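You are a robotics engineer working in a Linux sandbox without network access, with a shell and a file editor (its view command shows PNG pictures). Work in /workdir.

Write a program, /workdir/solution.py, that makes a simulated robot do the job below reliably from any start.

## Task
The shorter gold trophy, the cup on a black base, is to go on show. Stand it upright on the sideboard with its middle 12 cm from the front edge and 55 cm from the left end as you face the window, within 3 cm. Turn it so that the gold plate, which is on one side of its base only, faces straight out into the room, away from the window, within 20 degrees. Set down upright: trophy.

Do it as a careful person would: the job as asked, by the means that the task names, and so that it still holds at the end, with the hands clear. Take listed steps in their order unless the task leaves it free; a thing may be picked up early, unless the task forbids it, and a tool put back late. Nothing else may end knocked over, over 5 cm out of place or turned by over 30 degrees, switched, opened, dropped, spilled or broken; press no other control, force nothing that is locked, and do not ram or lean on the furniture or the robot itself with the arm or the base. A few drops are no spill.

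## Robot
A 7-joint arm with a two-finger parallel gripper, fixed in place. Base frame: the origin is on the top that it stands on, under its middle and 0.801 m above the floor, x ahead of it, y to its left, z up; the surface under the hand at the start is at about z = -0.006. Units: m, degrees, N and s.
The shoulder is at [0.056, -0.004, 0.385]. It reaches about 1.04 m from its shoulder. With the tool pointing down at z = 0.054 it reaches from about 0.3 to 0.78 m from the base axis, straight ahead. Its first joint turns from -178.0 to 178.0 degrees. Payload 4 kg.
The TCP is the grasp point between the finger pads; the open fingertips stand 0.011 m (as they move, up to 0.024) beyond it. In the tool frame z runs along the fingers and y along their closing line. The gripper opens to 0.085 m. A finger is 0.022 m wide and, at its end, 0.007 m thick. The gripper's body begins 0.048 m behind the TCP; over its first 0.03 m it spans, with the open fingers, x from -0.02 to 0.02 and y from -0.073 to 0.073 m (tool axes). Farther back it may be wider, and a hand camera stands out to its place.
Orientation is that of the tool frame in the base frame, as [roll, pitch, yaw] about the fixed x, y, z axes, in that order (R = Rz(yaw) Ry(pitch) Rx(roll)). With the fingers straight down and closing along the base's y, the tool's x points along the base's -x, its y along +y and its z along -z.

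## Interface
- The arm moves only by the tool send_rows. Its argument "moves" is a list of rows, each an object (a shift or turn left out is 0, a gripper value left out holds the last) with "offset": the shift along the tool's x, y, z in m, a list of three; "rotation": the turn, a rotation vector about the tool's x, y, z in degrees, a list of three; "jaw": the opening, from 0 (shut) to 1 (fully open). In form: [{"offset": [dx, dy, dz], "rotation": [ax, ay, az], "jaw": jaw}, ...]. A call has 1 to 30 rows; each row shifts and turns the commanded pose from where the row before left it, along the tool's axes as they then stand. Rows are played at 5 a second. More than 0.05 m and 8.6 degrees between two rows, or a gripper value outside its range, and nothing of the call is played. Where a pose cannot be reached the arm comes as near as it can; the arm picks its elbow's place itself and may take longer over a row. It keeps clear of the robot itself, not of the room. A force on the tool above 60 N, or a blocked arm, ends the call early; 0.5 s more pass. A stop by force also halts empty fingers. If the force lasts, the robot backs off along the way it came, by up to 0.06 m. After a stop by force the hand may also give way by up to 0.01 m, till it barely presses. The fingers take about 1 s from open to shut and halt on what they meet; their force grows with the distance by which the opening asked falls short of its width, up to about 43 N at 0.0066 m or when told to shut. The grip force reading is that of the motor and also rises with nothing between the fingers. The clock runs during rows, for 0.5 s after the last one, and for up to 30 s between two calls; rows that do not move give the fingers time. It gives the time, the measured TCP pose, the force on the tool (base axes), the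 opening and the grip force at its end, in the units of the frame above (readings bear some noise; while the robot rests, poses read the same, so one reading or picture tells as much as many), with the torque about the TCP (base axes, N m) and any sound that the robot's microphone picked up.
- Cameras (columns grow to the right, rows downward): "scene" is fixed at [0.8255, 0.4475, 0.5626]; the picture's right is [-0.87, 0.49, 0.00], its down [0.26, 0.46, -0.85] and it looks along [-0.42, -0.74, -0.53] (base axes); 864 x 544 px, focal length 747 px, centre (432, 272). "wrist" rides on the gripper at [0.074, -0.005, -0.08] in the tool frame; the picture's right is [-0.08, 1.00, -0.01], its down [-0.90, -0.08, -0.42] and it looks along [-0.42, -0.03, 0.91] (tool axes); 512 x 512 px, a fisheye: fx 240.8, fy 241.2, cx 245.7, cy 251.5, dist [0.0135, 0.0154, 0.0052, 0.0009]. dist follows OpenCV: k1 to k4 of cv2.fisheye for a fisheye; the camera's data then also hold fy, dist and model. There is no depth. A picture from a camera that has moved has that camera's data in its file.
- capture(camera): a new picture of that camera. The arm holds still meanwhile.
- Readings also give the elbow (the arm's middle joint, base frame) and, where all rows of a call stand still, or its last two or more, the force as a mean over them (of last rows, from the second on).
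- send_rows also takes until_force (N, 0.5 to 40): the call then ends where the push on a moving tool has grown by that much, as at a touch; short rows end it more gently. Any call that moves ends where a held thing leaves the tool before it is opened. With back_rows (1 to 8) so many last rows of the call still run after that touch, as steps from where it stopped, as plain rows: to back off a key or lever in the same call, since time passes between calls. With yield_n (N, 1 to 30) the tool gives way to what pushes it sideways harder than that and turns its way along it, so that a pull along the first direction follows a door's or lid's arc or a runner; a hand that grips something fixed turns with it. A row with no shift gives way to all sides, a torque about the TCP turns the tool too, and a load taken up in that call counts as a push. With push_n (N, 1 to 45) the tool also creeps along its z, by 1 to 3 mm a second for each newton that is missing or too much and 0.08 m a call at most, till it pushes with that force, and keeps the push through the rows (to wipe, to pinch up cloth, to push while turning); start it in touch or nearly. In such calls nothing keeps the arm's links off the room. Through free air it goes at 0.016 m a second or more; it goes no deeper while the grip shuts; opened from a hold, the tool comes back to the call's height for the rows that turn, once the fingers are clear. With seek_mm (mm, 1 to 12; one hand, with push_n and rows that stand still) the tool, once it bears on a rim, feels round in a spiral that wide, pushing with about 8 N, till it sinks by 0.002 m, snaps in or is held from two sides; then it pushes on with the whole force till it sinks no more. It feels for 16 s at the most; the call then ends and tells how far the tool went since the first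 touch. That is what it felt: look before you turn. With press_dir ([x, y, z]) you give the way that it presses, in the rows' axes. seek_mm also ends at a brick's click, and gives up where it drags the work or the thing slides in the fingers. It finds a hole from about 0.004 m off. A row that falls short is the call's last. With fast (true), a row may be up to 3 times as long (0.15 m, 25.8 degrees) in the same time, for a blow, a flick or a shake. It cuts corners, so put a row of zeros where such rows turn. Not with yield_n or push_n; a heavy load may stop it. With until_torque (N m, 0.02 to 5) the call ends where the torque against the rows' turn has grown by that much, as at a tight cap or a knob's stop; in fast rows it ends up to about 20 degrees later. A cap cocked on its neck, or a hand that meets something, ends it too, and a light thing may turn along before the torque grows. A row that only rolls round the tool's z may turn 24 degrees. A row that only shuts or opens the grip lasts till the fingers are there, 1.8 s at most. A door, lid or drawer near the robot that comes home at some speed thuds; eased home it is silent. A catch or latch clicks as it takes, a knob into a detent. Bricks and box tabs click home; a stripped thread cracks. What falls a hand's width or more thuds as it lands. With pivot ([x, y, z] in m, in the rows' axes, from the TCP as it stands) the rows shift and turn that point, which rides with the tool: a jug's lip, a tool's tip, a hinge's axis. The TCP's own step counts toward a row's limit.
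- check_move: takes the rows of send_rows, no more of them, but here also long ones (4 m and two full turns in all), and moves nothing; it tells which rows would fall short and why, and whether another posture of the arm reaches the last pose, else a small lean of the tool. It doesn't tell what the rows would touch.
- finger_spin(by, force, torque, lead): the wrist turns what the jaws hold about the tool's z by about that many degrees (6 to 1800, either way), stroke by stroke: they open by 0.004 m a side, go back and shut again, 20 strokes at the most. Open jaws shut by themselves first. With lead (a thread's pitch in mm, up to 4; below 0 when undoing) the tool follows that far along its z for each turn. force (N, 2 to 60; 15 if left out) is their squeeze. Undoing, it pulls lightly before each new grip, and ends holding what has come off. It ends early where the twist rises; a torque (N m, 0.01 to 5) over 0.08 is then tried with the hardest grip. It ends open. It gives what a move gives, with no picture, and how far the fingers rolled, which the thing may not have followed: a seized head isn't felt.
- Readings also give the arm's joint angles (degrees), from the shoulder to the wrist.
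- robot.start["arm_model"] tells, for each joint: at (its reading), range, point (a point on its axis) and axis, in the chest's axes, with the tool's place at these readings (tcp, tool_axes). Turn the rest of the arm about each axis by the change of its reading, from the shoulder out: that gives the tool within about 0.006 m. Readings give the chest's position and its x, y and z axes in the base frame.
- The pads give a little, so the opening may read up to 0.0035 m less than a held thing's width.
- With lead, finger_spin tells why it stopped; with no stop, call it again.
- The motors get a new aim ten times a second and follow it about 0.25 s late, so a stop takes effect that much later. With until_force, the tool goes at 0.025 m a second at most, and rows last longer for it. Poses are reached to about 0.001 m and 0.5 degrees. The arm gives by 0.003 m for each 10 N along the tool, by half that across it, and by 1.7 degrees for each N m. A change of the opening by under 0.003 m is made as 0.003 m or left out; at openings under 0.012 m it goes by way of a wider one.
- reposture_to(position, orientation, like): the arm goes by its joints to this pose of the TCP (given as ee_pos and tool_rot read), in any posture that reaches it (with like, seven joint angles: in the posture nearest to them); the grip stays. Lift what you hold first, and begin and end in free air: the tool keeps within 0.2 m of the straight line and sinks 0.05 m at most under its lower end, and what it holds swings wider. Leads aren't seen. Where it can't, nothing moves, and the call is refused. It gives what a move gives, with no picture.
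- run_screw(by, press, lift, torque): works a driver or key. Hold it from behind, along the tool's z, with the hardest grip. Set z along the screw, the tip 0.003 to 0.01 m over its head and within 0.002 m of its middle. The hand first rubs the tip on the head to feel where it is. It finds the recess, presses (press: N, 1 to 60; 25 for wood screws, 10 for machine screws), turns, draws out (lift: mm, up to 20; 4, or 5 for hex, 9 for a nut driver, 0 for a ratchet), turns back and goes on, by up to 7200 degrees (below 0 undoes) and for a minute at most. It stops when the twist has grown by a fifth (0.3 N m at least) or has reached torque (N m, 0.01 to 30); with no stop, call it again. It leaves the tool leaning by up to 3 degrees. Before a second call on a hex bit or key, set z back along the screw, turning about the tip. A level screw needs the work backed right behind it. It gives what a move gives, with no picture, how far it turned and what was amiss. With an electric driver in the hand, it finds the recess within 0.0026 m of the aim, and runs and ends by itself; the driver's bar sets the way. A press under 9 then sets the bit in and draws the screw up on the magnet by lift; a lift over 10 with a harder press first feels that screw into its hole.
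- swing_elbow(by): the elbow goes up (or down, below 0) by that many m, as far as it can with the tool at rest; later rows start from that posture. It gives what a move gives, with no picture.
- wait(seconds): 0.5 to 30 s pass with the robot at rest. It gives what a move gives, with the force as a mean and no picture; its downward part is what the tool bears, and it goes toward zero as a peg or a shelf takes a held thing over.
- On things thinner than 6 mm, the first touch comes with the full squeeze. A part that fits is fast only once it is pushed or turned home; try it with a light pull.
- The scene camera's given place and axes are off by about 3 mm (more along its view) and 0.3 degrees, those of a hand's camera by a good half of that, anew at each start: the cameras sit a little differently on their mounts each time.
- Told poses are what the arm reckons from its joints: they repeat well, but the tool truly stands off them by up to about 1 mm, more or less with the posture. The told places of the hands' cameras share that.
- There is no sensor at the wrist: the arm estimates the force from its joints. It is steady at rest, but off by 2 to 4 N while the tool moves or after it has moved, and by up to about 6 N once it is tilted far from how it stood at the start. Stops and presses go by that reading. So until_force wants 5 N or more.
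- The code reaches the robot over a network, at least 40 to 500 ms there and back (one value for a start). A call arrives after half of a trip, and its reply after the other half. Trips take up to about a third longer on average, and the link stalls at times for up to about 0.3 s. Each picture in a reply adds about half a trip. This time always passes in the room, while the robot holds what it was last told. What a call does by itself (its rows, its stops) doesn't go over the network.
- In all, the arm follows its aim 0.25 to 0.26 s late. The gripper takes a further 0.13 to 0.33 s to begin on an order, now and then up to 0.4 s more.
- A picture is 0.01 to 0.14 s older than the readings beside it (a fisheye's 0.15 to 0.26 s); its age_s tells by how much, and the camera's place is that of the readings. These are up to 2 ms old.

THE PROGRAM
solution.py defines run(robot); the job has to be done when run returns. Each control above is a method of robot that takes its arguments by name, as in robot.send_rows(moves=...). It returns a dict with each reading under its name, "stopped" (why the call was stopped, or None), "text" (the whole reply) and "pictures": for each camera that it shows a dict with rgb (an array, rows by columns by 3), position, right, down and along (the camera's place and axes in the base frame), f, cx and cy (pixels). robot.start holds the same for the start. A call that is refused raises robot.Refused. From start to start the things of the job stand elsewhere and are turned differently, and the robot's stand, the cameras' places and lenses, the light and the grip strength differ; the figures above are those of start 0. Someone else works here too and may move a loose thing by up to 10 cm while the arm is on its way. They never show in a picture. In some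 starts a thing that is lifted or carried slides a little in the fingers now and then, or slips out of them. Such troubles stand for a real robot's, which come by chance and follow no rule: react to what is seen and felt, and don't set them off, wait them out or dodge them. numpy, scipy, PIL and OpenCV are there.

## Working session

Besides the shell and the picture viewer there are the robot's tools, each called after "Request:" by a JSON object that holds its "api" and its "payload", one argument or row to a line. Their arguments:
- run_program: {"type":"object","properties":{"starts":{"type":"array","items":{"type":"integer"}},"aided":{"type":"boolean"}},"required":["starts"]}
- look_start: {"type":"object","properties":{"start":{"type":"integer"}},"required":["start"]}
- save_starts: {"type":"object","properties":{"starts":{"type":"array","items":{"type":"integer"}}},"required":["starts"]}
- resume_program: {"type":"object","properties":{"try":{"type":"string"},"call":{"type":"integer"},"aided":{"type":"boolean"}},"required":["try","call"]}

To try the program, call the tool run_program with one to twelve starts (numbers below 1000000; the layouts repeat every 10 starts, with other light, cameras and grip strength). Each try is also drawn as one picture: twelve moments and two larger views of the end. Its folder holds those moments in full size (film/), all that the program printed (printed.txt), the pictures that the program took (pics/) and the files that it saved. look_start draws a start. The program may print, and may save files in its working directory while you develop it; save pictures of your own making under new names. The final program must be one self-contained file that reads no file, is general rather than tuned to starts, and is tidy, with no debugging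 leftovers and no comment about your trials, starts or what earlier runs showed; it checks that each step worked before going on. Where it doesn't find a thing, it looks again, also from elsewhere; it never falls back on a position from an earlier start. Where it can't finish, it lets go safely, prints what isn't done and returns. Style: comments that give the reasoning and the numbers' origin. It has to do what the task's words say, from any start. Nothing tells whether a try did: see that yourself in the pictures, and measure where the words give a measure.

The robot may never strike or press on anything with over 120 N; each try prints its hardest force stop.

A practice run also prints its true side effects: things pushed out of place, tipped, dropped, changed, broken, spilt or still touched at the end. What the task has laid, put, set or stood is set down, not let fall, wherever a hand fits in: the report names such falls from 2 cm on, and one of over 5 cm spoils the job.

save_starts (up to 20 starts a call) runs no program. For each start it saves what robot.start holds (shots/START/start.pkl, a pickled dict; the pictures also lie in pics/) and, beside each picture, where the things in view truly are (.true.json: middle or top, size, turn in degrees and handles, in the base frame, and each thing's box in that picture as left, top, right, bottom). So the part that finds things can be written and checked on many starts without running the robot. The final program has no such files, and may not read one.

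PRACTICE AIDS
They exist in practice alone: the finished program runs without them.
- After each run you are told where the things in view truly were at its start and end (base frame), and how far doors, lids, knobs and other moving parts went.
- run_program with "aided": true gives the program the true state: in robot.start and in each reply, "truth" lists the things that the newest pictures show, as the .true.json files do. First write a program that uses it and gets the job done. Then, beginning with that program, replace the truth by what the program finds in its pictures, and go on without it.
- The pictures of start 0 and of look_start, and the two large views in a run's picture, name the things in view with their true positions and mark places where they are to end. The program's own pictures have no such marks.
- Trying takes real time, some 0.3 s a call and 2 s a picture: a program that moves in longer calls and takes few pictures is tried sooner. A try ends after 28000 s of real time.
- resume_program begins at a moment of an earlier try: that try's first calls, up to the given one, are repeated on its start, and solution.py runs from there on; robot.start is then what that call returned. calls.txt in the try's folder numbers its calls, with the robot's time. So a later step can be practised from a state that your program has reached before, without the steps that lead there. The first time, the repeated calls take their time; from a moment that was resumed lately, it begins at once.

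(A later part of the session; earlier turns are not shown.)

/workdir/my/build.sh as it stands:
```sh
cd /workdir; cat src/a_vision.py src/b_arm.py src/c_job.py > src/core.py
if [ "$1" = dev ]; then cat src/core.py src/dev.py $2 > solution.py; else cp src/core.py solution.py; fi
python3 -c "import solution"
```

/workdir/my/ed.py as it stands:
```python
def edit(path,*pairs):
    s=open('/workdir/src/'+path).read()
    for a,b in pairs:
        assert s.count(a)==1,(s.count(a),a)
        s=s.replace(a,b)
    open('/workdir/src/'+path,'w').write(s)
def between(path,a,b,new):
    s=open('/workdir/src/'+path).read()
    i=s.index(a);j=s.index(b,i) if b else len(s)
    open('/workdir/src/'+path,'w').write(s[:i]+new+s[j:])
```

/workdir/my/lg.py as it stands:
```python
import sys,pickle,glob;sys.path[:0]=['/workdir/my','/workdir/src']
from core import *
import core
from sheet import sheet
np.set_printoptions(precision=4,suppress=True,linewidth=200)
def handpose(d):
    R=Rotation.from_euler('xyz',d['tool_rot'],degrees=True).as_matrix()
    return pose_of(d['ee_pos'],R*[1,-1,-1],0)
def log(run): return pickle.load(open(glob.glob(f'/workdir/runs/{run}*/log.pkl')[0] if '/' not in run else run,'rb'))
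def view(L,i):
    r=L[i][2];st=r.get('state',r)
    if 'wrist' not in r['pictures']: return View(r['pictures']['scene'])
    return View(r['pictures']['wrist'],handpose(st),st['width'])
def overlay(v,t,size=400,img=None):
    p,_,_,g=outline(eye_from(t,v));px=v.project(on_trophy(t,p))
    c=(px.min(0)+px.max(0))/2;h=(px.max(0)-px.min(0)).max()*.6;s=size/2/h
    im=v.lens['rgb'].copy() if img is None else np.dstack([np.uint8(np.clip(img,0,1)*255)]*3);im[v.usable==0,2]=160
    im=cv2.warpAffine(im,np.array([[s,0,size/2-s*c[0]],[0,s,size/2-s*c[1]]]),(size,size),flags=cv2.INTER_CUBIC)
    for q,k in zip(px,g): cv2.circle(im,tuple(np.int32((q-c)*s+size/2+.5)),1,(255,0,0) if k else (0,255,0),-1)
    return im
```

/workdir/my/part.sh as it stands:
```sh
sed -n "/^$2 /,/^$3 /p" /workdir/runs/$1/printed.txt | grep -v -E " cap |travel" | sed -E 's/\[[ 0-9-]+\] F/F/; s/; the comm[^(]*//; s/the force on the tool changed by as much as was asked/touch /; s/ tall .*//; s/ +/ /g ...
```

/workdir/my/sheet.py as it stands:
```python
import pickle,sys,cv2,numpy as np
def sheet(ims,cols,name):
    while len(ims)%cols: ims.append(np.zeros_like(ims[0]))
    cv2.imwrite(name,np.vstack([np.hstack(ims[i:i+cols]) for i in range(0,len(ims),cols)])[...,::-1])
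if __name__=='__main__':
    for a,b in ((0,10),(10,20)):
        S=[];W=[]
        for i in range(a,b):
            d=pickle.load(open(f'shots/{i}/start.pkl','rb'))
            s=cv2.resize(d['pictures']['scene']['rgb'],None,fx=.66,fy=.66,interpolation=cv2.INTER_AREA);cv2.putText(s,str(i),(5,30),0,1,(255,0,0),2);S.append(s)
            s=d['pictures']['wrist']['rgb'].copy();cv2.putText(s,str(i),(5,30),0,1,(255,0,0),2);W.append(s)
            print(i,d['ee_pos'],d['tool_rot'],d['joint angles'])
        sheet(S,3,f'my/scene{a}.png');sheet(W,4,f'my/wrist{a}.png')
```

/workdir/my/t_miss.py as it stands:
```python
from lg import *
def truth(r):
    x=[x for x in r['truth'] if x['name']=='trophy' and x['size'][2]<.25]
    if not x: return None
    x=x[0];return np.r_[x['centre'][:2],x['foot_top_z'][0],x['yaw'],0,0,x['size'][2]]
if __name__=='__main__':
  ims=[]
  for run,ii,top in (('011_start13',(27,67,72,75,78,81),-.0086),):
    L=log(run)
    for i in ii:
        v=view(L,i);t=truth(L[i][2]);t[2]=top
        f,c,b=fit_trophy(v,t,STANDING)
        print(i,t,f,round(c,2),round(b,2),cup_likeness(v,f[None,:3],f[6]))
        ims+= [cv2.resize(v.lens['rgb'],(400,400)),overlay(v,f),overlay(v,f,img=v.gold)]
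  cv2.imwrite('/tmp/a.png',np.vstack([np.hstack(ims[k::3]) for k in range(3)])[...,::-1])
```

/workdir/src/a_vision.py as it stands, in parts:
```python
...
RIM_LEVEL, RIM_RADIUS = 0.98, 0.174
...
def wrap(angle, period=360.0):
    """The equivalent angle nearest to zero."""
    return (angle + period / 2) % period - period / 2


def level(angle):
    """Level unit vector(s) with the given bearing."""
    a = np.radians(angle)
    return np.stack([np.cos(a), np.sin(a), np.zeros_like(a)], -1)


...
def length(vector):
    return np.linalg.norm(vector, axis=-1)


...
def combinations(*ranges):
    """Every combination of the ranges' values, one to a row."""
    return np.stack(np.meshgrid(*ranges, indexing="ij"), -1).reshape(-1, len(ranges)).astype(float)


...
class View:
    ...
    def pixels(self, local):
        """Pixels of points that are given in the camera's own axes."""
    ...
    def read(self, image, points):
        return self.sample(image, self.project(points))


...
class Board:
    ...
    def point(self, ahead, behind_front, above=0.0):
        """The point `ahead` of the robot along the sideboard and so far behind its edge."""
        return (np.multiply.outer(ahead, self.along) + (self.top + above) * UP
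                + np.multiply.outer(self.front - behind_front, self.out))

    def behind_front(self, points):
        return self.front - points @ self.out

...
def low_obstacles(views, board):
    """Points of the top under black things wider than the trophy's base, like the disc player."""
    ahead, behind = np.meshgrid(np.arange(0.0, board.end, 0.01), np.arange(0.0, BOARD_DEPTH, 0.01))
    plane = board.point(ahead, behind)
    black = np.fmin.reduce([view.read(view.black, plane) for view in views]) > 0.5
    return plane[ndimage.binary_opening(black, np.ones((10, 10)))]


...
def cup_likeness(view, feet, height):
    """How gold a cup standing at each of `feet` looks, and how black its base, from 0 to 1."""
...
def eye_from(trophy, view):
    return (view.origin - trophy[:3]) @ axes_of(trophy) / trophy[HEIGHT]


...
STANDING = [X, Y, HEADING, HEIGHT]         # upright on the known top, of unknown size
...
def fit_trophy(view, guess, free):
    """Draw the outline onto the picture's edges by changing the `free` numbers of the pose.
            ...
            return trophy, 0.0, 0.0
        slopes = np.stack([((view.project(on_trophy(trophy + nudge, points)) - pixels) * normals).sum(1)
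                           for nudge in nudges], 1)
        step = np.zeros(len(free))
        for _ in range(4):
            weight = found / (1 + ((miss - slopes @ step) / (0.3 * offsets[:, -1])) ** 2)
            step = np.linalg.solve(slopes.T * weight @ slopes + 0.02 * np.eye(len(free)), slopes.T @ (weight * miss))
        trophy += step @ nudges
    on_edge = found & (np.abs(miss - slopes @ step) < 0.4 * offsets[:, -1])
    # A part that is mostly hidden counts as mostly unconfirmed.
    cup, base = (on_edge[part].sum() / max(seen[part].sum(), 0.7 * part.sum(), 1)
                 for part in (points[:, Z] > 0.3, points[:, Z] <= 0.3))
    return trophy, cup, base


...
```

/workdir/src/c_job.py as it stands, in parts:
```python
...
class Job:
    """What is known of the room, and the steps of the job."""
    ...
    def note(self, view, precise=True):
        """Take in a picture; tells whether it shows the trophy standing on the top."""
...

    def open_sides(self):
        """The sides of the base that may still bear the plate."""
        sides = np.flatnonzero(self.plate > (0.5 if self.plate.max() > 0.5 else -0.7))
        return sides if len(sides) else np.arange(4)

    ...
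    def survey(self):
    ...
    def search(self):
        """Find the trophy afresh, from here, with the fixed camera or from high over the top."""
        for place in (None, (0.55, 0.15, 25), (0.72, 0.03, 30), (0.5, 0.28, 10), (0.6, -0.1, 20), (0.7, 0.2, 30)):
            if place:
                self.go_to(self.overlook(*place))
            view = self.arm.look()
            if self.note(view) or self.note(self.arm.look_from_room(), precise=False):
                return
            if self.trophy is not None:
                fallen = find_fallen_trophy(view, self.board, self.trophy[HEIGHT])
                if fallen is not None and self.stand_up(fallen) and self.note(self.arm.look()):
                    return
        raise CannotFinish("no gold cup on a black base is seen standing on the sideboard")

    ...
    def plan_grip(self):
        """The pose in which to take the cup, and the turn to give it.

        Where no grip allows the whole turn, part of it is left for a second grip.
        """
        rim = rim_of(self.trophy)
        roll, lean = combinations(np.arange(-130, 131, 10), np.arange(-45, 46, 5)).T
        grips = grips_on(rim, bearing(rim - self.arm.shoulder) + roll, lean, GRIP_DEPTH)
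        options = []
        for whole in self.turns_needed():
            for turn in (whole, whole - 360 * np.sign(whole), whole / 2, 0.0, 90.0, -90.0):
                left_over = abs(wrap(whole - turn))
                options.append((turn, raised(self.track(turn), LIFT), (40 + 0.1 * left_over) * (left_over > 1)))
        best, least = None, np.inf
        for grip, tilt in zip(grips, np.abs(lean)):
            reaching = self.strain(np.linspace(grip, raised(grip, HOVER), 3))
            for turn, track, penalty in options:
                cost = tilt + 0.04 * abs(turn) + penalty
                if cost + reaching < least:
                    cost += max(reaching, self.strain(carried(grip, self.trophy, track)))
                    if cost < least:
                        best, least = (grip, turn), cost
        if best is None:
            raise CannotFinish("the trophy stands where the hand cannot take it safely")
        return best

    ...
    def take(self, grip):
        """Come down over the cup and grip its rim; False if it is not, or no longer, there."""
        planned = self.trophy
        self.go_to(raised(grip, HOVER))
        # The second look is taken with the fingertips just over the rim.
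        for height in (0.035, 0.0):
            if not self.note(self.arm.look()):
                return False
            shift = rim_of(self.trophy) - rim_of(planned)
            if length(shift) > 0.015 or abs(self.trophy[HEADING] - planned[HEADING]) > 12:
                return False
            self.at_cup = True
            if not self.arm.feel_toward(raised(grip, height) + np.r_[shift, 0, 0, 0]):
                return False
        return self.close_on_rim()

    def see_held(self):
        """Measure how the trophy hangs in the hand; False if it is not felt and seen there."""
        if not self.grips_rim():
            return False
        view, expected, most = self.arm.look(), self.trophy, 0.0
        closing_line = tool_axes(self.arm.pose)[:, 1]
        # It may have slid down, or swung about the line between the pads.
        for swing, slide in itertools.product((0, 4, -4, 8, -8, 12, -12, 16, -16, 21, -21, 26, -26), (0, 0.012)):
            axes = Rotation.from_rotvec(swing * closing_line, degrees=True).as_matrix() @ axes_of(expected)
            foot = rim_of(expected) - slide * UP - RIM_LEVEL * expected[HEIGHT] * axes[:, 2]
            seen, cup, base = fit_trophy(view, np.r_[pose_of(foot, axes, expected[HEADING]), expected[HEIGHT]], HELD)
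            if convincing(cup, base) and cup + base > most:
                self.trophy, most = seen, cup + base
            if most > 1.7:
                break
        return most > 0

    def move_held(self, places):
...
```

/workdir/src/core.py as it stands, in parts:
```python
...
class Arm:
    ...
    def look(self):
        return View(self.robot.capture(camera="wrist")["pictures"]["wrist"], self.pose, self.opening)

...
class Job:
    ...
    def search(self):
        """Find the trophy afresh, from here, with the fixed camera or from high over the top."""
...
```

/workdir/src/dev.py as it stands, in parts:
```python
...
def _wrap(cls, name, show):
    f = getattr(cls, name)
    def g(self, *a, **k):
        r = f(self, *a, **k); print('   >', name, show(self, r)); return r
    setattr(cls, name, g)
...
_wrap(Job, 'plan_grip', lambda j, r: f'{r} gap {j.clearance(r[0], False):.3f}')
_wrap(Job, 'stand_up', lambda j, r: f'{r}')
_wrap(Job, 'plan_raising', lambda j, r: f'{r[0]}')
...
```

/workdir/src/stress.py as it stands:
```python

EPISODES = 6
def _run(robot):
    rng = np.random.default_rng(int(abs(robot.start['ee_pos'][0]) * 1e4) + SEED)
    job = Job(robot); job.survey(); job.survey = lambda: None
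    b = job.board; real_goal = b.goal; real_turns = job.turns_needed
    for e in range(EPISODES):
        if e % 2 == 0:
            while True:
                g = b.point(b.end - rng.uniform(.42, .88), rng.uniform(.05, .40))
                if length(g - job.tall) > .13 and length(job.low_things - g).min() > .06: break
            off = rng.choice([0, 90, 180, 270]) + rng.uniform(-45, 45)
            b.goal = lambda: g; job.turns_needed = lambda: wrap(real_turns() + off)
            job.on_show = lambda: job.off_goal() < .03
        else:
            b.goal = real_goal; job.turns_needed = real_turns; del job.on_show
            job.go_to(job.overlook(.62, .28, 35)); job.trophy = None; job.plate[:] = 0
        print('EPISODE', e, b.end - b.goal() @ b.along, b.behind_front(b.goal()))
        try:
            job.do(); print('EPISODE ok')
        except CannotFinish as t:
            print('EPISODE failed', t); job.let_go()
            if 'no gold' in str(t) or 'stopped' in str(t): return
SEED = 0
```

View /tmp/a.png

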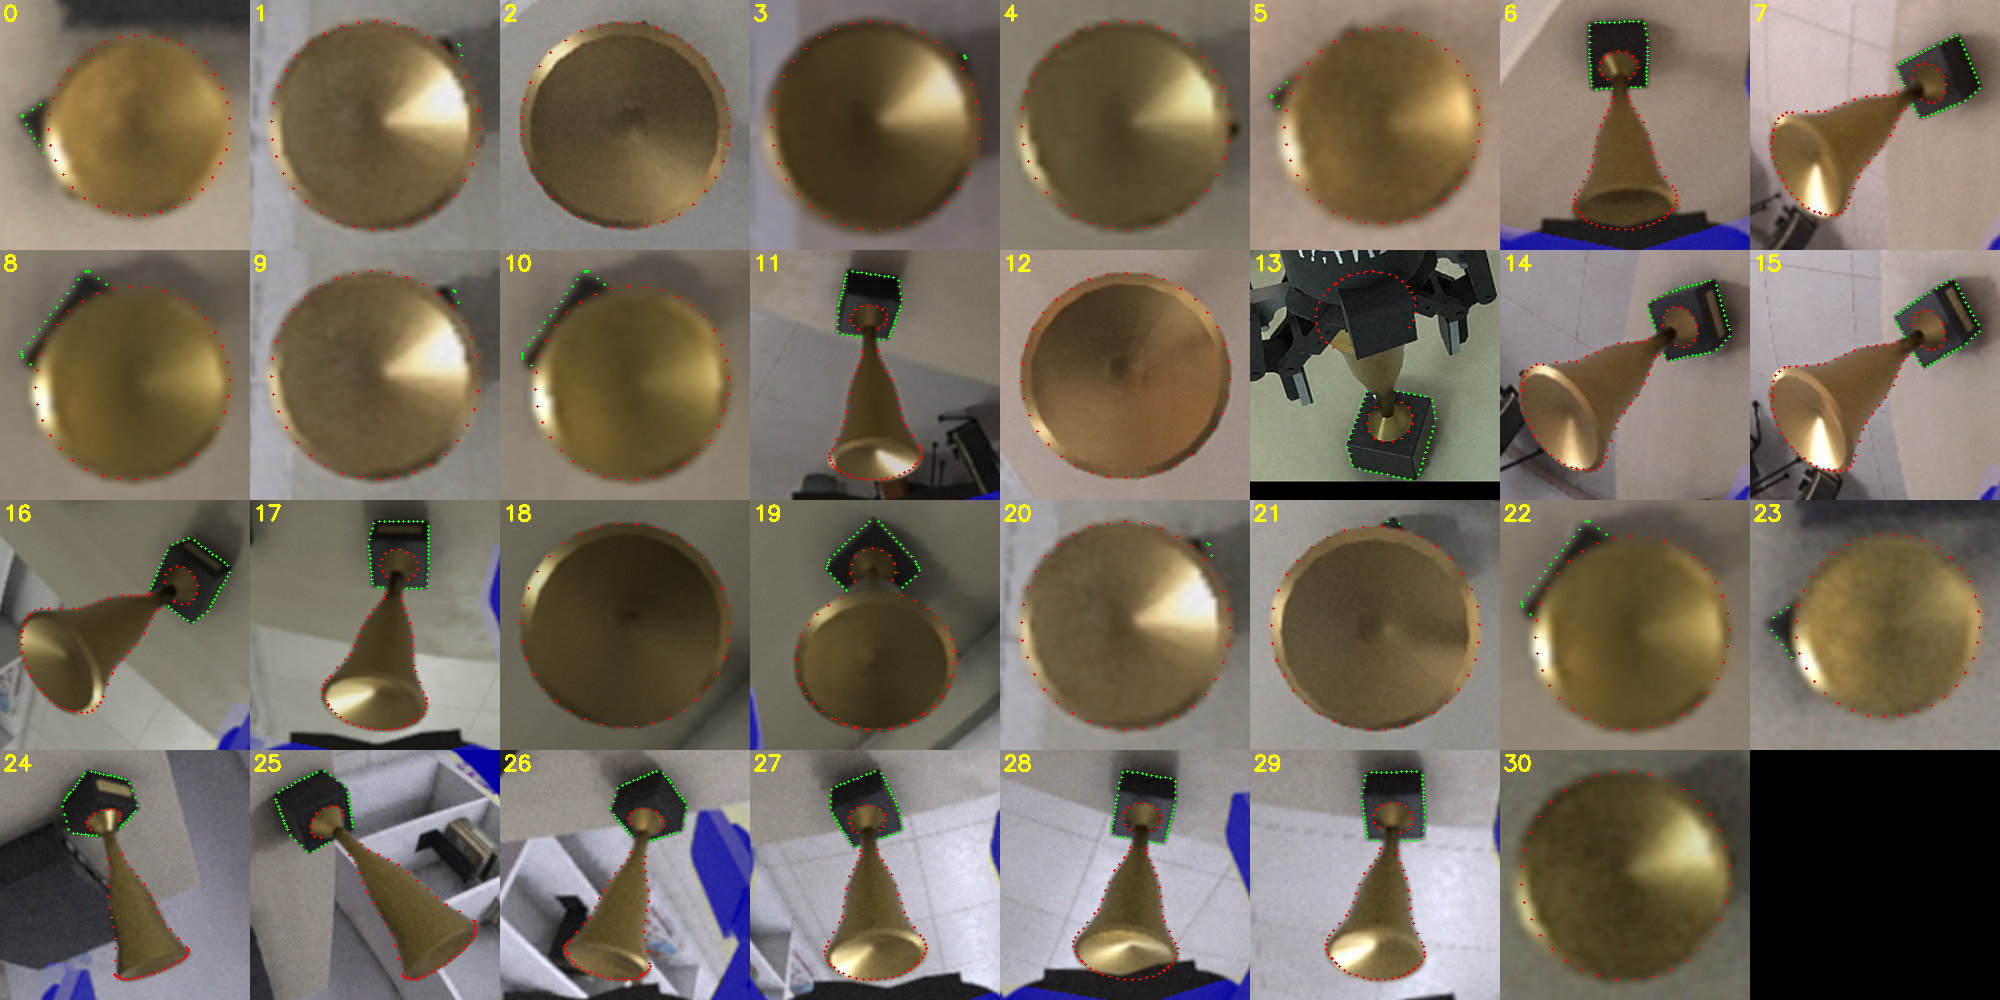

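```bash
cd /workdir && sh my/part.sh 009_start4 26 31; sh my/part.sh 009_start11 72 84; sh my/part.sh 009_start18 172 186
```

```text
26  8 56.3 [0.4454, 0.5643, 0.2529] F [0.7, -0.6, -2.2] 0.0848 0.0 ([0.449, 0.577, 0.101], -175.0, 0, [-0.003, 0.206])
 > note False [ 0.4494 0.5754 -0.0053 3.6935 0. 0. 0.2097] plate [-1. 0. -1. -1.1]
 > note True [ 0.4494 0.5754 -0.0053 3.6935 0. 0. 0.2097] plate [-1. 0. -2. -1.1]
 > plan_grip (array([ 0.45 , 0.5755, 0.1932, 5.92 , 0.5157, -4.9733]), np.float64(127.92468504925489)) gap 0.102
29  12 61.6 [0.4497, 0.5756, 0.2528] F [-1.0, -1.5, -1.1] 0.0848 0.1 ([0.449, 0.577, 0.101], -175.0, 0, [-0.003, 0.206])
 > note True [ 0.4469 0.575 -0.0053 6.9616 0. 0. 0.2093] plate [-1. 0. -2. -1.1]
31  11 65.1 [0.4475, 0.5752, 0.2235] F [1.2, -1.2, -0.6] 0.0848 0.0 ([0.449, 0.577, 0.101], -175.0, 0, [-0.003, 0.206])

 > see_held False [ 0.302 0.4323 0.0005 -19.2215 4.0932 -15.6482 0.196 ] rim [0.0069 0.0005 0.0109]
73  14 157.2 [0.2436, 0.4165, 0.196] F [0.0, 1.6, 2.0] 0.0676 16.9 stopped in row 5: touch ([0.281, 0.426, 0.103], 159.0, 18, [-0.005, 0.21])
74  14 158.7 [0.2438, 0.4168, 0.196] F [0.0, 1.2, 0.9] 0.0676 17.0 stopped in row 4: touch ([0.281, 0.425, 0.103], 159.0, 17, [-0.005, 0.21])
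75  14 160.2 [0.2438, 0.4167, 0.196] F [-0.3, 1.2, 0.3] 0.0676 16.9 stopped in row 5: touch ([0.281, 0.425, 0.103], 159.0, 17, [-0.005, 0.21])
76  6 162.9 [0.2438, 0.416, 0.1961] F [-0.2, 0.4, -0.3] 0.0853 0.1 ([0.311, 0.434, 0.096], 165.0, 0, [-0.002, 0.194])
77  8 165.1 [0.2435, 0.4157, 0.2397] F [-0.5, -0.1, 0.1] 0.0853 0.0 ([0.31, 0.434, 0.096], 165.0, 0, [-0.002, 0.194])
 > note False [ 0.302 0.4323 -0.0057 -19.2215 0. 0. 0.196 ] plate [ 0. 1. -1. -1.]
 > note False [ 0.302 0.4323 -0.0057 -19.2215 0. 0. 0.196 ] plate [ 0. 1. -1. -1.]
80  11 169.0 [0.3457, 0.4328, 0.4044] F [-0.4, -0.5, -0.5] 0.0853 0.1 ([0.31, 0.434, 0.096], 165.0, 0, [-0.002, 0.194])
 > note True [ 0.3113 0.4336 -0.0057 -12.8097 0. 0. 0.1949] plate [ 0. 1. -1. -1.]
 > plan_grip (array([ 0.3113, 0.4336, 0.1784, 29.9015, 0. , -0. ]), np.float64(-87.9360795920175)) gap 0.087
82  9 172.3 [0.3115, 0.4346, 0.238] F [0.1, 0.2, 0.7] 0.0853 0.0 ([0.31, 0.434, 0.096], 165.0, 0, [-0.002, 0.194])
 > note True [ 0.3095 0.4324 -0.0057 -14.3489 0. 0. 0.1957] plate [ 0. 1. -1. -1.]
84  10 175.4 [0.3096, 0.4327, 0.209] F [-0.3, -1.0, -0.1] 0.0853 0.0 ([0.31, 0.434, 0.096], 165.0, 0, [-0.002, 0.194])

172  17 428.5 [0.4277, 0.2031, 0.197] F [-1.2, -0.5, -0.9] 0.0672 16.4 stopped in row 5: touch ([0.435, 0.234, 0.102], 128.0, 16, [-0.005, 0.21])
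173  17 430.2 [0.4279, 0.2041, 0.1971] F [-1.1, -0.5, -2.2] 0.0672 18.5 stopped in row 4: touch ([0.435, 0.234, 0.102], 128.0, 15, [-0.005, 0.21])
174  17 432.1 [0.428, 0.2039, 0.1971] F [-1.2, -0.7, -2.7] 0.0672 18.8 stopped in row 5: touch ([0.435, 0.234, 0.102], 128.0, 15, [-0.005, 0.209])
175  6 435.0 [0.4278, 0.2033, 0.1974] F [-0.7, -0.6, -0.1] 0.0852 0.0 ([0.441, 0.258, 0.096], 129.0, 1, [-0.003, 0.195])
176  8 437.5 [0.4276, 0.203, 0.2397] F [-1.3, -0.7, -1.4] 0.0852 0.1 ([0.442, 0.259, 0.096], 129.0, 0, [-0.003, 0.194])
 > note False [ 0.4448 0.2619 -0.0046 127.1085 0. 0. 0.1954] plate [-1. 0. 0. 1.]
 > note True [ 0.4448 0.2619 -0.0046 127.1085 0. 0. 0.1954] plate [-2. 0. 0. 1.]
 > plan_grip (array([ 0.4448, 0.2619, 0.1799, 84.2157, 0. , -0. ]), np.float64(-5.594836091899424)) gap 0.066
179  6 441.9 [0.4448, 0.2623, 0.2401] F [-0.6, -1.7, 1.2] 0.0852 0.1 ([0.442, 0.259, 0.096], 129.0, 0, [-0.003, 0.194])
 > note True [ 0.4433 0.258 -0.0046 119.7789 0. 0. 0.1957] plate [-2. 0. 0. 1.]
181  11 446.2 [0.4432, 0.2585, 0.2096] F [-0.9, 0.1, 1.8] 0.0852 0.1 ([0.442, 0.259, 0.096], 129.0, 0, [-0.003, 0.194])
 > note True [ 0.4428 0.2581 -0.0046 129.2831 0. 0. 0.1955] plate [-2. 0. 0. 1.]
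183  10 450.3 [0.4432, 0.258, 0.1805] F [-0.1, -0.5, 0.2] 0.0852 0.2 ([0.442, 0.259, 0.096], 129.0, 0, [-0.003, 0.194])
184  6 453.4 [0.443, 0.258, 0.1808] F [-0.3, -0.6, 0.6] 0.0668 17.5 ([0.443, 0.259, 0.096], 129.0, 0, [-0.003, 0.194])
185  7 455.7 [0.4429, 0.2579, 0.1954] F [-0.1, -1.0, -2.6] 0.0668 17.1 ([0.442, 0.259, 0.111], 129.0, 0, [0.012, 0.209])
```

```bash
cd /workdir/my && python3 - <<'E'
from ed import *
edit('a_vision.py',('''    on_edge = found & (np.abs(miss - slopes @ step) < 0.4 * offsets[:, -1])
''','''    # Gold pales toward a light background, which draws its edge in by up to two pixels.
    on_edge = found & (np.abs(miss - slopes @ step) < np.maximum(0.4 * offsets[:, -1], 2.0 * gold))
'''))
edit('c_job.py',('''        roll, lean = combinations(np.arange(-130, 131, 10), np.arange(-45, 46, 5)).T
''','''        # A lean of over 15 degrees would bring the camera over the cup, which then hides its base.
        roll, lean = combinations(np.arange(-130, 131, 10), np.arange(-45, 16, 5)).T
'''))
E
sh build.sh dev src/stress.py; cat > cover.py <<'E'
import os;os.environ['OMP_NUM_THREADS']=os.environ['OPENBLAS_NUM_THREADS']='1'
from lg import *
import multiprocessing as mp,time
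class Replay:
    class Refused(Exception): pass
    def __init__(s,L): s.start=L[0][2];s.L=L;s.i=0
    def __getattr__(s,n):
        def f(**k):
            s.i+=1;assert s.L[s.i][0]==n,(s.i,n);return s.L[s.i][2]
        return f
def one(run):
    j=Job(Replay(log(run)));j.survey();b=j.board;t0=j.trophy.copy();o=[f'{run} trophy at {b.end-t0[:3]@b.along:.2f} {b.behind_front(t0[:3]):.2f} end {b.end:.2f} front {b.front:.2f}']
    fe=np.arange(.25,1.0,.05);o.append('     '+' '.join('%4.2f'%x for x in fe))
    for bf in np.arange(.03,.43,.048):
        s='%.2f '%bf
        for e in fe:
            p=b.point(b.end-e,bf)
            if length(p-j.tall)<.075 or length(j.low_things-p).min()<.03: s+='   # ';continue
            j.trophy=np.r_[p,b.heading+20,0,0,.195];j.plate=np.array([1.,0,0,0])
            try:
                g,t=j.plan_grip();s+='%4d'%round(g[4:6]@level(g[3]-90)[:2])+(' ' if abs(wrap(t-70))<1 else '*')
            except CannotFinish: s+='   X '
        o.append(s)
    return '\n'.join(o)
if __name__=='__main__':
    print('\n'.join(mp.Pool().map(one,sys.argv[1:])))
E
time python3 cover.py 011_start13 011_start16
```

```text
011_start13 trophy at 0.45 0.15 end 1.25 front 0.14
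     0.25 0.30 0.35 0.40 0.45 0.50 0.55 0.60 0.65 0.70 0.75 0.80 0.85 0.90 0.95
0.03    X    X    X  -45* -30* -25*  15    0    0    0    0    0    0   -5  -15 
0.08    X    X    X  -40*  15    5    0    0    0    0    0    0    0  -10  -20 
0.13    #    X    X  -40*  15    5    0    0    0    0    0    0    0  -10  -20 
0.17    #    X    X  -40*  15    5    0    0    0    0    0    0    0  -10  -20 
0.22    #    X    X  -40*  15    5    0    0    0    0    0    0    0  -10  -20 
0.27    #    #    #    #   15   10    0    0    0    0    0    0    0  -10  -20 
0.32    #    #    #    #  -45  -30  -25    0    0    0    0    0    0   -5  -15 
0.37    #    #    #    #    #    #  -10*  -5   -5   -5   -5   -5   -5   -5  -30 
0.41    #    #    #    #    #    #    X  -20  -25  -25  -20  -25  -20  -20    X 
011_start16 trophy at 0.54 0.26 end 1.16 front 0.11
     0.25 0.30 0.35 0.40 0.45 0.50 0.55 0.60 0.65 0.70 0.75 0.80 0.85 0.90 0.95
0.03    X  -45* -30   10    0    0    0    0    0    0    0   -5  -15  -25  -35 
0.08    X  -45*  15   10    0    0    0    0    0    0    0   -5  -15  -30  -40 
0.13    #    #    #    #    0    0    0    0    0    0    0  -10  -20  -30  -45 
0.17    #    #    #    #    0    0    0    0    0    0    0  -10  -20  -30  -45 
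0.22    #    #    #    #    0    0    0    0    0    0    0  -10  -20  -30  -40 
0.27    #    #    #    #    0    0    0    0    0    0    0   -5  -15  -25  -35 
0.32    #    #    #    #  -20  -20  -20    0    0    0    0    0  -10  -20  -35 
0.37    #    #    #    #    #    #  -40   -5   -5   -5   -5   -5  -25  -35  -45 
0.41    #    #    #    #    #    #    X  -20  -20  -20  -20  -15    X    X    X 
real	0m18.574s
user	0m31.677s
sys	0m0.254s
```

```bash
cd /workdir/my && python3 - <<'E'
from ed import *
edit('a_vision.py',('0.7 * part.sum(), 1)','0.7 * part.sum(), 15)'),
('''    black = np.fmin.reduce([view.read(view.black, plane) for view in views]) > 0.5
''','''    # Such a point is black in every view, unless a gold cup stands in front of it.
    black = np.fmin.reduce([view.read(view.black + ndimage.maximum_filter(view.gold, 9), plane) for view in views]) > 0.5
'''))
edit('c_job.py',('''        # A lean of over 15 degrees would bring the camera over the cup, which then hides its base.
        roll, lean = combinations(np.arange(-130, 131, 10), np.arange(-45, 16, 5)).T
''','''        roll, lean = combinations(np.arange(-130, 131, 10), np.arange(-45, 46, 5)).T
'''),
('''        for grip, tilt in zip(grips, np.abs(lean)):
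''','''        # A forward lean of over 15 degrees brings the camera over the cup, which then hides its base.
        for grip, awkwardness in zip(grips, np.abs(lean) + 20 * (lean > 15)):
'''),('cost = tilt + 0.04','cost = awkwardness + 0.04'),
('''    def open_sides(self):
''','''    def note_rim(self, view, free):
        """From right over the cup, where the base is hidden, follow the trophy by its rim alone."""
        seen, cup, _ = fit_trophy(view, self.trophy, free)
        if cup < 0.7 or length(eye_from(seen, view)[:2]) > 1.7 * RIM_RADIUS:
            return False
        self.trophy = seen
        return True

    def open_sides(self):
'''),
('''            if not self.note(self.arm.look()):
                return False
            shift''','''            view = self.arm.look()
            if not (self.note(view) or self.note_rim(view, [X, Y])):
                return False
            shift'''),
('        return most > 0\n','        return most > 0 or self.note_rim(view, [X, Y, Z])\n'))
edit('dev.py',("_wrap(Job, 'stand_up'","_wrap(Job, 'note_rim', lambda j, r: f'{r} {j.trophy}')\n_wrap(Job, 'stand_up'"))
s=open('/workdir/src/stress.py').read()
s=s.replace('g = b.point(b.end - rng.uniform(.42, .88), rng.uniform(.05, .40))','g = b.point(rng.uniform(.83, .9), rng.uniform(.04, .08))').replace('> .06: break','> .05: break').replace('EPISODES = 6','EPISODES = 4')
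open('/workdir/src/far.py','w').write(s)
E
sh build.sh dev src/far.py; python3 cover.py 011_start13
```

```text
011_start13 trophy at 0.45 0.15 end 1.25 front 0.14
     0.25 0.30 0.35 0.40 0.45 0.50 0.55 0.60 0.65 0.70 0.75 0.80 0.85 0.90 0.95
0.03    X   45   35   25   15   10   15    0    0    0    0    0    0   -5  -15 
0.08    X   45   35   25   15    5    0    0    0    0    0    0    0  -10  -20 
0.13    #    #    #    #   15    5    0    0    0    0    0    0    0  -10  -20 
0.17    #    #    #    #   15    5    0    0    0    0    0    0    0  -10  -20 
0.22    #    #    #    #   15    5    0    0    0    0    0    0    0  -10  -20 
0.27    #    #    #    #   15   10    0    0    0    0    0    0    0  -10  -20 
0.32    #    #    #    #  -45  -30  -25    0    0    0    0    0    0   -5  -15 
0.37    #    #    #    #    #    #  -10*  -5   -5   -5   -5   -5   -5   -5  -30 
0.41    #    #    #    #    #    #    X  -20  -25  -25  -20  -25  -20  -20    X 
```

Request:
{"api": "run_program", "payload": {
  "starts": [13,20,25],
  "aided": true
}}

```text
start 13: the program ran to its end; ended at 388 s after 181 calls; force stops 0; side effects: none; picture: runs/012_start13/film.png
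truly, at the start (base frame, m): trophy middle [0.592, 0.537, 0.096], turned -102.0 degrees; sideboard top top [0.128, 0.011, -0.001], turned -137.0 degrees
truly, at the end (base frame, m): trophy middle [0.496, 0.496, 0.096], turned -137.0 degrees; sideboard top top [0.128, 0.011, -0.001], turned -137.0 degrees; disc player power button middle [0.639, 0.604, 0.029], slid to -0.0 (shut 0.0, open 0.003); disc player play button middle [0.664, 0.628, 0.029], slid to -0.0 (shut 0.0, open 0.003); disc player eject button middle [0.728, 0.687, 0.029], slid to -0.0 (shut 0.0, open 0.003)
truly, parts that move: disc player power button slides from 0 (shut) to 3 (open) mm: -0 at the start, -0 to -0 on the way, -0 at the end; disc player play button slides from 0 (shut) to 3 (open) mm: -0 at the start, -0 to -0 on the way, -0 at the end; disc player eject button slides from 0 (shut) to 3 (open) mm: -0 at the start, -0 to -0 on the way, -0 at the end; louvred window shutter slides from 0 (shut) to 560 (open) mm: 0 at the start, 0 to 0 on the way, 0 at the end; disc tray slides from 0 (shut) to 148 (open) mm: 0 at the start, 0 to 0 on the way, 0 at the end

start 20: the program ran to its end; ended at 302 s after 143 calls; force stops 0; side effects: none; picture: runs/012_start20/film.png
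truly, at the start (base frame, m): trophy middle [0.531, -0.16, 0.085], turned 109.0 degrees; sideboard top top [0.114, -0.081, -0.006], turned 179.0 degrees
truly, at the end (base frame, m): trophy middle [0.888, 0.068, 0.085], turned 64.0 degrees; sideboard top top [0.114, -0.081, -0.006], turned 179.0 degrees; trophy middle [0.796, -0.277, 0.147], turned 179.0 degrees
truly, parts that move: louvred window shutter slides from 0 (shut) to 560 (open) mm: 0 at the start, 0 to 0 on the way, 0 at the end; disc player power button slides from 0 (shut) to 3 (open) mm: -0 at the start, -0 to -0 on the way, -0 at the end; disc player play button slides from 0 (shut) to 3 (open) mm: -0 at the start, -0 to -0 on the way, -0 at the end; disc player eject button slides from 0 (shut) to 3 (open) mm: -0 at the start, -0 to -0 on the way, -0 at the end; disc tray slides from 0 (shut) to 148 (open) mm: 0 at the start, 0 to 0 on the way, 0 at the end

start 25: the program ran to its end; ended at 269 s after 123 calls; force stops 0; side effects: none; picture: runs/012_start25/film.png
truly, at the start (base frame, m): trophy middle [0.462, 0.648, 0.1], turned -43.0 degrees; disc player power button middle [0.587, 0.676, 0.027], slid to -0.0 (shut 0.0, open 0.003)
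truly, at the end (base frame, m): trophy middle [0.446, 0.555, 0.1], turned -136.0 degrees; sideboard top top [0.102, 0.061, -0.003], turned -135.0 degrees; disc player power button middle [0.587, 0.676, 0.027], slid to -0.0 (shut 0.0, open 0.003); disc player play button middle [0.611, 0.701, 0.027], slid to -0.0 (shut 0.0, open 0.003)
truly, parts that move: disc player power button slides from 0 (shut) to 3 (open) mm: -0 at the start, -0 to -0 on the way, -0 at the end; sliding window catch slides from 0 (shut) to 20 (open) mm: 20 at the start, 20 to 20 on the way, 20 at the end; disc player play button slides from 0 (shut) to 3 (open) mm: -0 at the start, -0 to -0 on the way, -0 at the end; disc player eject button slides from 0 (shut) to 3 (open) mm: -0 at the start, -0 to -0 on the way, -0 at the end; disc tray slides from 0 (shut) to 148 (open) mm: 0 at the start, 0 to 0 on the way, 0 at the end
```

```bash
cd /workdir && python3 my/sum.py 012; grep -c "note_rim True" runs/012*/printed.txt; grep -c "note_rim False" runs/012*/printed.txt; grep survey runs/012*/printed.txt
```

```text
13 G .... ok| G slide(-10,4) G slide(4,-6) . held-false(4,-5) G slide(1,-2) LEFT@78 held-false(1,-2) G .. ok| G . slide(-7,-0) ... ok| G slide(4,-6) . G slide(-6,5) G .... ok|
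20 G G G G G G G G G G G G G G G EPISODE failed the trophy is still not in its place with the plate to the room G . LEFT@87 held-false(0,-10) G ..... ok| G ..... ok| EPISODE failed there is no clear way for the hand
25 G ... ok| G ..... G .. ok| G ..... ok| G .... ok|
runs/012_start13/printed.txt:14
runs/012_start20/printed.txt:7
runs/012_start25/printed.txt:18
runs/012_start13/printed.txt:1
runs/012_start20/printed.txt:15
runs/012_start25/printed.txt:0
runs/012_start13/printed.txt:   > survey heading 42.92 front 0.1423 end 1.2520 top -0.0083 goal [ 0.4989  0.4943 -0.0083] low 1043
runs/012_start20/printed.txt:   > survey heading -0.70 front 0.1418 end 1.2617 top -0.0108 goal [ 0.7119  0.0132 -0.0108] low 1056
runs/012_start25/printed.txt:   > survey heading 45.41 front 0.1946 end 1.2578 top -0.0076 goal [ 0.4438  0.5564 -0.0076] low 991
```

```bash
cd /workdir && sh my/part.sh 012_start20 8 18; sh my/part.sh 012_start20 136 144; cd my; cat > one.py <<'E'
from lg import *
from t_miss import truth
import re
run=sys.argv[1];L=log(run);ims=[]
top=float(re.search(r'survey heading .* top (\S+)',open(f'/workdir/runs/{run}/printed.txt').read())[1])
for i in map(int,sys.argv[2:]):
    v=view(L,i);t=truth(L[i][2]);t[2]=top
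    f,c,b=fit_trophy(v,t,STANDING)
    print(i,t,f,round(c,2),round(b,2),cup_likeness(v,f[None,:3],f[6]))
    ims+= [cv2.resize(v.lens['rgb'],(400,400)),overlay(v,f),overlay(v,f,img=v.gold),overlay(v,f,img=v.black)]
sheet(ims,4,'/tmp/a.png')
E
python3 one.py 012_start20 $(grep -B1 "note False" ../runs/012_start20/printed.txt | grep "cap wrist" | sed -n 2,3p | cut -d' ' -f1)
```

```text
9  11 21.0 [0.6185, -0.1474, 0.4103] F [-3.6, 0.1, 1.3] 0.0853 0.1 ([0.531, -0.16, 0.085], 109.0, 0, [-0.006, 0.177])
10 reposture_to 0 22.9 [0.6184, -0.147, 0.4101] F [-2.1, 0.1, -0.9] 0.0853 0.1 ([0.531, -0.16, 0.085], 109.0, 0, [-0.006, 0.177])
 > note True [ 0.5306 -0.1623 -0.0108 19.7115 0. 0. 0.1827] plate [ 0.86 -0.99 0. 0. ]
 > note True [ 0.5374 -0.1568 -0.0108 19.6633 0. 0. 0.1832] plate [ 0.86 -0.99 -1. 0. ]
 > note True [ 0.5299 -0.1624 -0.0108 18.5785 0. 0. 0.1817] plate [ 0.86 -0.99 -1. 0. ]
 > note True [ 0.5298 -0.1633 -0.0108 18.7536 0. 0. 0.1823] plate [ 0.86 -0.99 -1. 0. ]
 > note False [ 0.5298 -0.1633 -0.0108 18.7536 0. 0. 0.1823] plate [ 0.86 -0.99 -1. 0. ]
 > note True [ 0.5297 -0.1617 -0.0108 20.386 0. 0. 0.1806] plate [ 0.86 -0.99 -1. 0. ]
 > survey heading -0.70 front 0.1418 end 1.2617 top -0.0108 goal [ 0.7119 0.0132 -0.0108] low 1056
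EPISODE 0 0.37674743296005486 0.06706256903934671
 > plan_grip (array([ 0.534 , -0.16 , 0.1561, 21.0142, 8.965 , -23.3373]), np.float64(3.394770318351675)) gap 0.041
12  10 31.4 [0.5336, -0.1603, 0.2214] F [0.4, 0.0, 0.2] 0.0853 0.0 ([0.531, -0.16, 0.085], 109.0, 0, [-0.006, 0.177])
13 reposture_to 0 33.1 [0.5336, -0.1606, 0.2212] F [-0.7, 0.4, -0.6] 0.0853 0.1 ([0.531, -0.16, 0.085], 109.0, 0, [-0.006, 0.177])
 > note False [ 0.5297 -0.1617 -0.0108 20.386 0. 0. 0.1806] plate [ 0.86 -0.99 -1. 0. ]
 > note_rim False [ 0.5297 -0.1617 -0.0108 20.386 0. 0. 0.1806]
 > note False [ 0.5297 -0.1617 -0.0108 20.386 0. 0. 0.1806] plate [ 0.86 -0.99 -1. 0. ]
 > note True [ 0.5297 -0.1617 -0.0108 20.386 0. 0. 0.1806] plate [ 1.71 -1.99 -1. 0. ]
 > plan_grip (array([ 0.534 , -0.16 , 0.1561, 21.0142, 8.965 , -23.3373]), np.float64(3.394770318351675)) gap 0.041
17  6 40.1 [0.5341, -0.1598, 0.2212] F [-1.9, 1.4, -0.6] 0.0853 0.0 ([0.531, -0.16, 0.085], 109.0, 0, [-0.006, 0.177])
18 reposture_to 0 41.9 [0.5338, -0.1594, 0.221] F [0.1, -1.5, 0.4] 0.0853 0.0 ([0.531, -0.16, 0.085], 109.0, 0, [-0.006, 0.177])

136  6 289.1 [0.8921, 0.0649, 0.1607] F [-1.2, -0.5, -1.0] 0.0848 0.1 ([0.888, 0.068, 0.085], 64.0, 0, [-0.006, 0.177])
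137  10 291.9 [0.8916, 0.0644, 0.2228] F [-0.7, -0.3, -1.8] 0.0848 0.0 ([0.888, 0.068, 0.085], 64.0, 0, [-0.006, 0.177])
 > note False [ 0.8867 0.0665 -0.0108 -22.8265 0. 0. 0.1835] plate [1. 0. 0. 0.]
 > note False [ 0.8867 0.0665 -0.0108 -22.8265 0. 0. 0.1835] plate [1. 0. 0. 0.]
140  14 297.3 [0.5495, -0.0154, 0.398] F [-0.9, 0.1, -0.9] 0.0848 0.0 ([0.888, 0.068, 0.085], 64.0, 0, [-0.006, 0.177])
 > note True [ 0.8899 0.0668 -0.0108 -27.0892 0. 0. 0.1822] plate [1. 0. 0. 0.]
EPISODE ok
142  8 301.1 [0.6182, -0.1461, 0.3993] F [-3.3, 0.9, -1.0] 0.0848 0.0 ([0.888, 0.068, 0.085], 64.0, 0, [-0.006, 0.177])
EPISODE 3 0.55 0.11999999999999994
 > note True [ 0.8909 0.0674 -0.0108 -25.7633 0. 0. 0.1813] plate [ 0. 0. 0. -0.27]
EPISODE failed there is no clear way for the hand
 
 
 
 
 
 
 
 
 
 
 
 
 
 
 
 
 
 
 
 
 
 
 
 
 
 
 
 
 
 
 
 
 
 
 
 
 
 
 
 
 
 
 
 
 
 
 
 
 
 
 
 
 
 
 
 
 
 
 
 
 
 
 
 
 
 
 
 
 
 
 
 
 
 
 
 
 
 
 
 
 
 
 
 
 
 
 
 
 
 
 
 
 
 
 
 
 
 
 
 
 
 
 
 
 
 
 
 
 
 
 
 
 
 
 
 
 
 
 
 
 
 
 
 
 
 
 
 
 
 
 
 
 
 
 
 
 
 
 
 
 
 
 
 
 
 
 
 
 
 
 
 
 
 
 
 
 
 
 
 
 
 
 
 
 
 
 
 
 
 
 
 
 
 
 
 
 
 
 
 
 
 
 
 
 
 
 
 
 
 
 
 
 
 
 
 
 
 
 
 
 
 
 
 
 
 
 
 
 
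 
 
 
 
 
 
 
 
 
 
 
 
 
 
 
 
 
 
 
 
 
 
 
 
 
 
 
 
 
 
 
 
 
 
 
 
 
 
 
 
 
 
 
 
 
 
 
 
 
 
 
 
 
 
 
 
 
 
 
 
 
 
 
 
 
 
 
 
 
 
 
 
 
 
 
 
 
 
 
 
 
 
 
 
 
 
 
 
 
 
 
 
 
 
 
 
 
 
 
 
 
 
 
 
 
 
 
 
 
 
 
 
 
 
 
 
 
 
 
 
 
 
 
 
 
 
 
 
 
 
 
 
 
 
 
 
 
 
 
 
 
 
 
 
 
 
 
 
 
 
 
 
 
 
 
 
 
 
 
 
 
 
 
 
 
 
 
 
 
 
 
 
 
 
 
 
 
 
 
 
 
 
 
 
 
 
 
 
 
 
 
 
 
 
 
 
 
 
 
 
 
 
 
 
 
 
 
 
 
 
 
 
 
 
 
 
 
 
 
 
 
 
 
 
 
 
 
 
 
 
 
 
 
 
 
 
 
 
 
 
 
 
 
 
 
 
 
 
 
 
 
 
 
 
 
 
 
 
 
 
 
 
 
 
 
 
 
 
 
 
 
 
 
 
 
 
 
 
 
 
 
 
 
 
 
 
 
 
 
 
 
 
 
 
 
 
 
 
 
 
 
 
 
 
 
 
 
 
 
 
 
 
 
 
 
 
 
 
 
 
 
 
 
 
 
 
 
 
 
 
 
 
 
 
 
 
 
 
 
 
 
 
 
 
 
 
 
 
 
 
 
 
 
 
 
 
 
 
 
 
 
 
 
 
 
 
 
 
 
 
 
 
 
 
 
 
 
 
 
 
 
 
 
 
 
 
 
 
 
 
 
 
 
 
 
 
 
 
 
 
 
 
 
 
 
 
 
 
 
 
 
 
 
 
 
 
 
 
 
 
 
 
 
 
 
 
 
 
 
 
 
 
 
 
 
 
 
 
 
 
 
 
 
 
 
 
 
 
 
 
 
 
 
 
 
 
 
 
 
 
 
 
 
 
 
 
 
 
 
 
 
 
 
 
 
 
 
 
 
 
 
 
 
 
 
 
 
 
 
 
 
 
 
 
 
 
 
 
 
 
 
 
 
 
 
 
 
 
 
 
 
 
 
 
 
 
 
 
 
 
 
 
 
 
 
 
 
 
 
 
 
 
 
 
 
 
 
 
 
 
 
 
 
 
 
 
 
 
 
 
 
 
 
 
 
 
 
 
 
 
 
 
 
 
 
 
 
 
 
 
 
 
 
 
 
 
 
 
 
 
 
 
 
 
 
 
 
 
 
 
 
 
 
 
 
 
 
 
 
 
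 
 
 
 
 
 
 
 
 
 
 
 
 
 
 
 
 
 
 
 
 
 
 
 
 
 
 
 
 
 
 
 
 
 
 
 
 
 
 
 
 
 
 
 
 
 
 
 
 
 
 
 
 
 
 
 
 
 
 
 
 
 
 
 
 
 
 
 
 
 
 
 
 
 
 
 
 
 
 
 
 
 
 
 
 
 
 
 
 
 
 
 
 
 
 
 
 
 
 
 
 
 
 
 
 
 
 
 
 
 
 
 
 
 
 
 
 
 
 
 
 
 
 
 
 
 
 
 
 
 
 
 
 
 
 
 
 
 
 
 
 
 
 
 
 
 
 
 
 
 
 
 
 
 
 
 
 
 
 
 
 
 
 
 
 
 
 
 
 
 
 
 
 
 
 
 
 
 
 
 
 
 
 
 
 
 
 
 
 
 
 
 
 
 
 
 
 
 
 
 
 
 
 
 
 
 
 
 
 
 
 
 
 
 
 
 
 
 
 
 
 
 
 
 
 
 
 
 
 
 
 
 
 
 
 
 
 
 
 
 
 
 
 
 
 
 
 
 
 
 
 
 
 
 
 
 
 
 
 
 
 
 
 
 
 
 
 
 
 
 
 
 
 
 
 
 
 
 
 
 
 
 
 
 
 
 
 
 
 
 
 
 
 
 
 
 
 
 
 
 
 
 
 
 
 
 
 
 
 
 
 
 
 
 
 
 
 
 
 
 
 
 
 
 
 
 
 
 
 
 
 
 
 
 
 
 
 
 
 
 
 
 
 
 
 
 
 
 
 
 
 
 
 
 
 
 
 
 
 
 
 
 
 
 
 
 
 
 
 
 
 
 
 
 
 
 
 
 
 
 
 
 
 
 
 
 
 
 
 
 
 
 
 
 
 
 
 
 
 
 
 
 
 
 
 
 
 
 
 
 
 
 
 
 
 
 
 
 
 
 
 
 
 
 
 
 
 
 
 
 
 
 
 
 
 
 
 
 
 
 
 
 
 
 
 
 
 
 
 
 
 
 
 
 
 
 
 
 
 
 
 
 
 
 
 
 
 
 
 
 
 
 
 
 
 
 
 
 
 
 
 
 
 
 
 
 
 
 
 
 
 
 
 
 
 
 
 
 
 
 
 
 
 
 
 
 
 
 
 
 
 
 
 
 
 
 
 
 
 
 
 
 
 
 
 
 
 
 
 
 
 
 
 
 
 
 
 
 
 
 
 
 
 
 
 
 
 
 
 
 
 
 
 
 
 
 
 
 
 
 
 
 
 
 
 
 
 
 
 
 
 
 
 
 
 
 
 
 
 
 
 
 
 
 
 
 
 
 
 
 
 


15 [  0.531   -0.16    -0.0108 109.       0.       0.       0.183 ] [  0.5303  -0.1608  -0.0108 110.1718   0.       0.       0.1837] 0.94 1.0 (array([0.2]), array([0.0114]))
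19 [  0.531   -0.16    -0.0108 109.       0.       0.       0.183 ] [  0.5303  -0.1607  -0.0108 109.2097   0.       0.       0.1839] 0.94 1.0 (array([0.2]), array([0.0164]))
```

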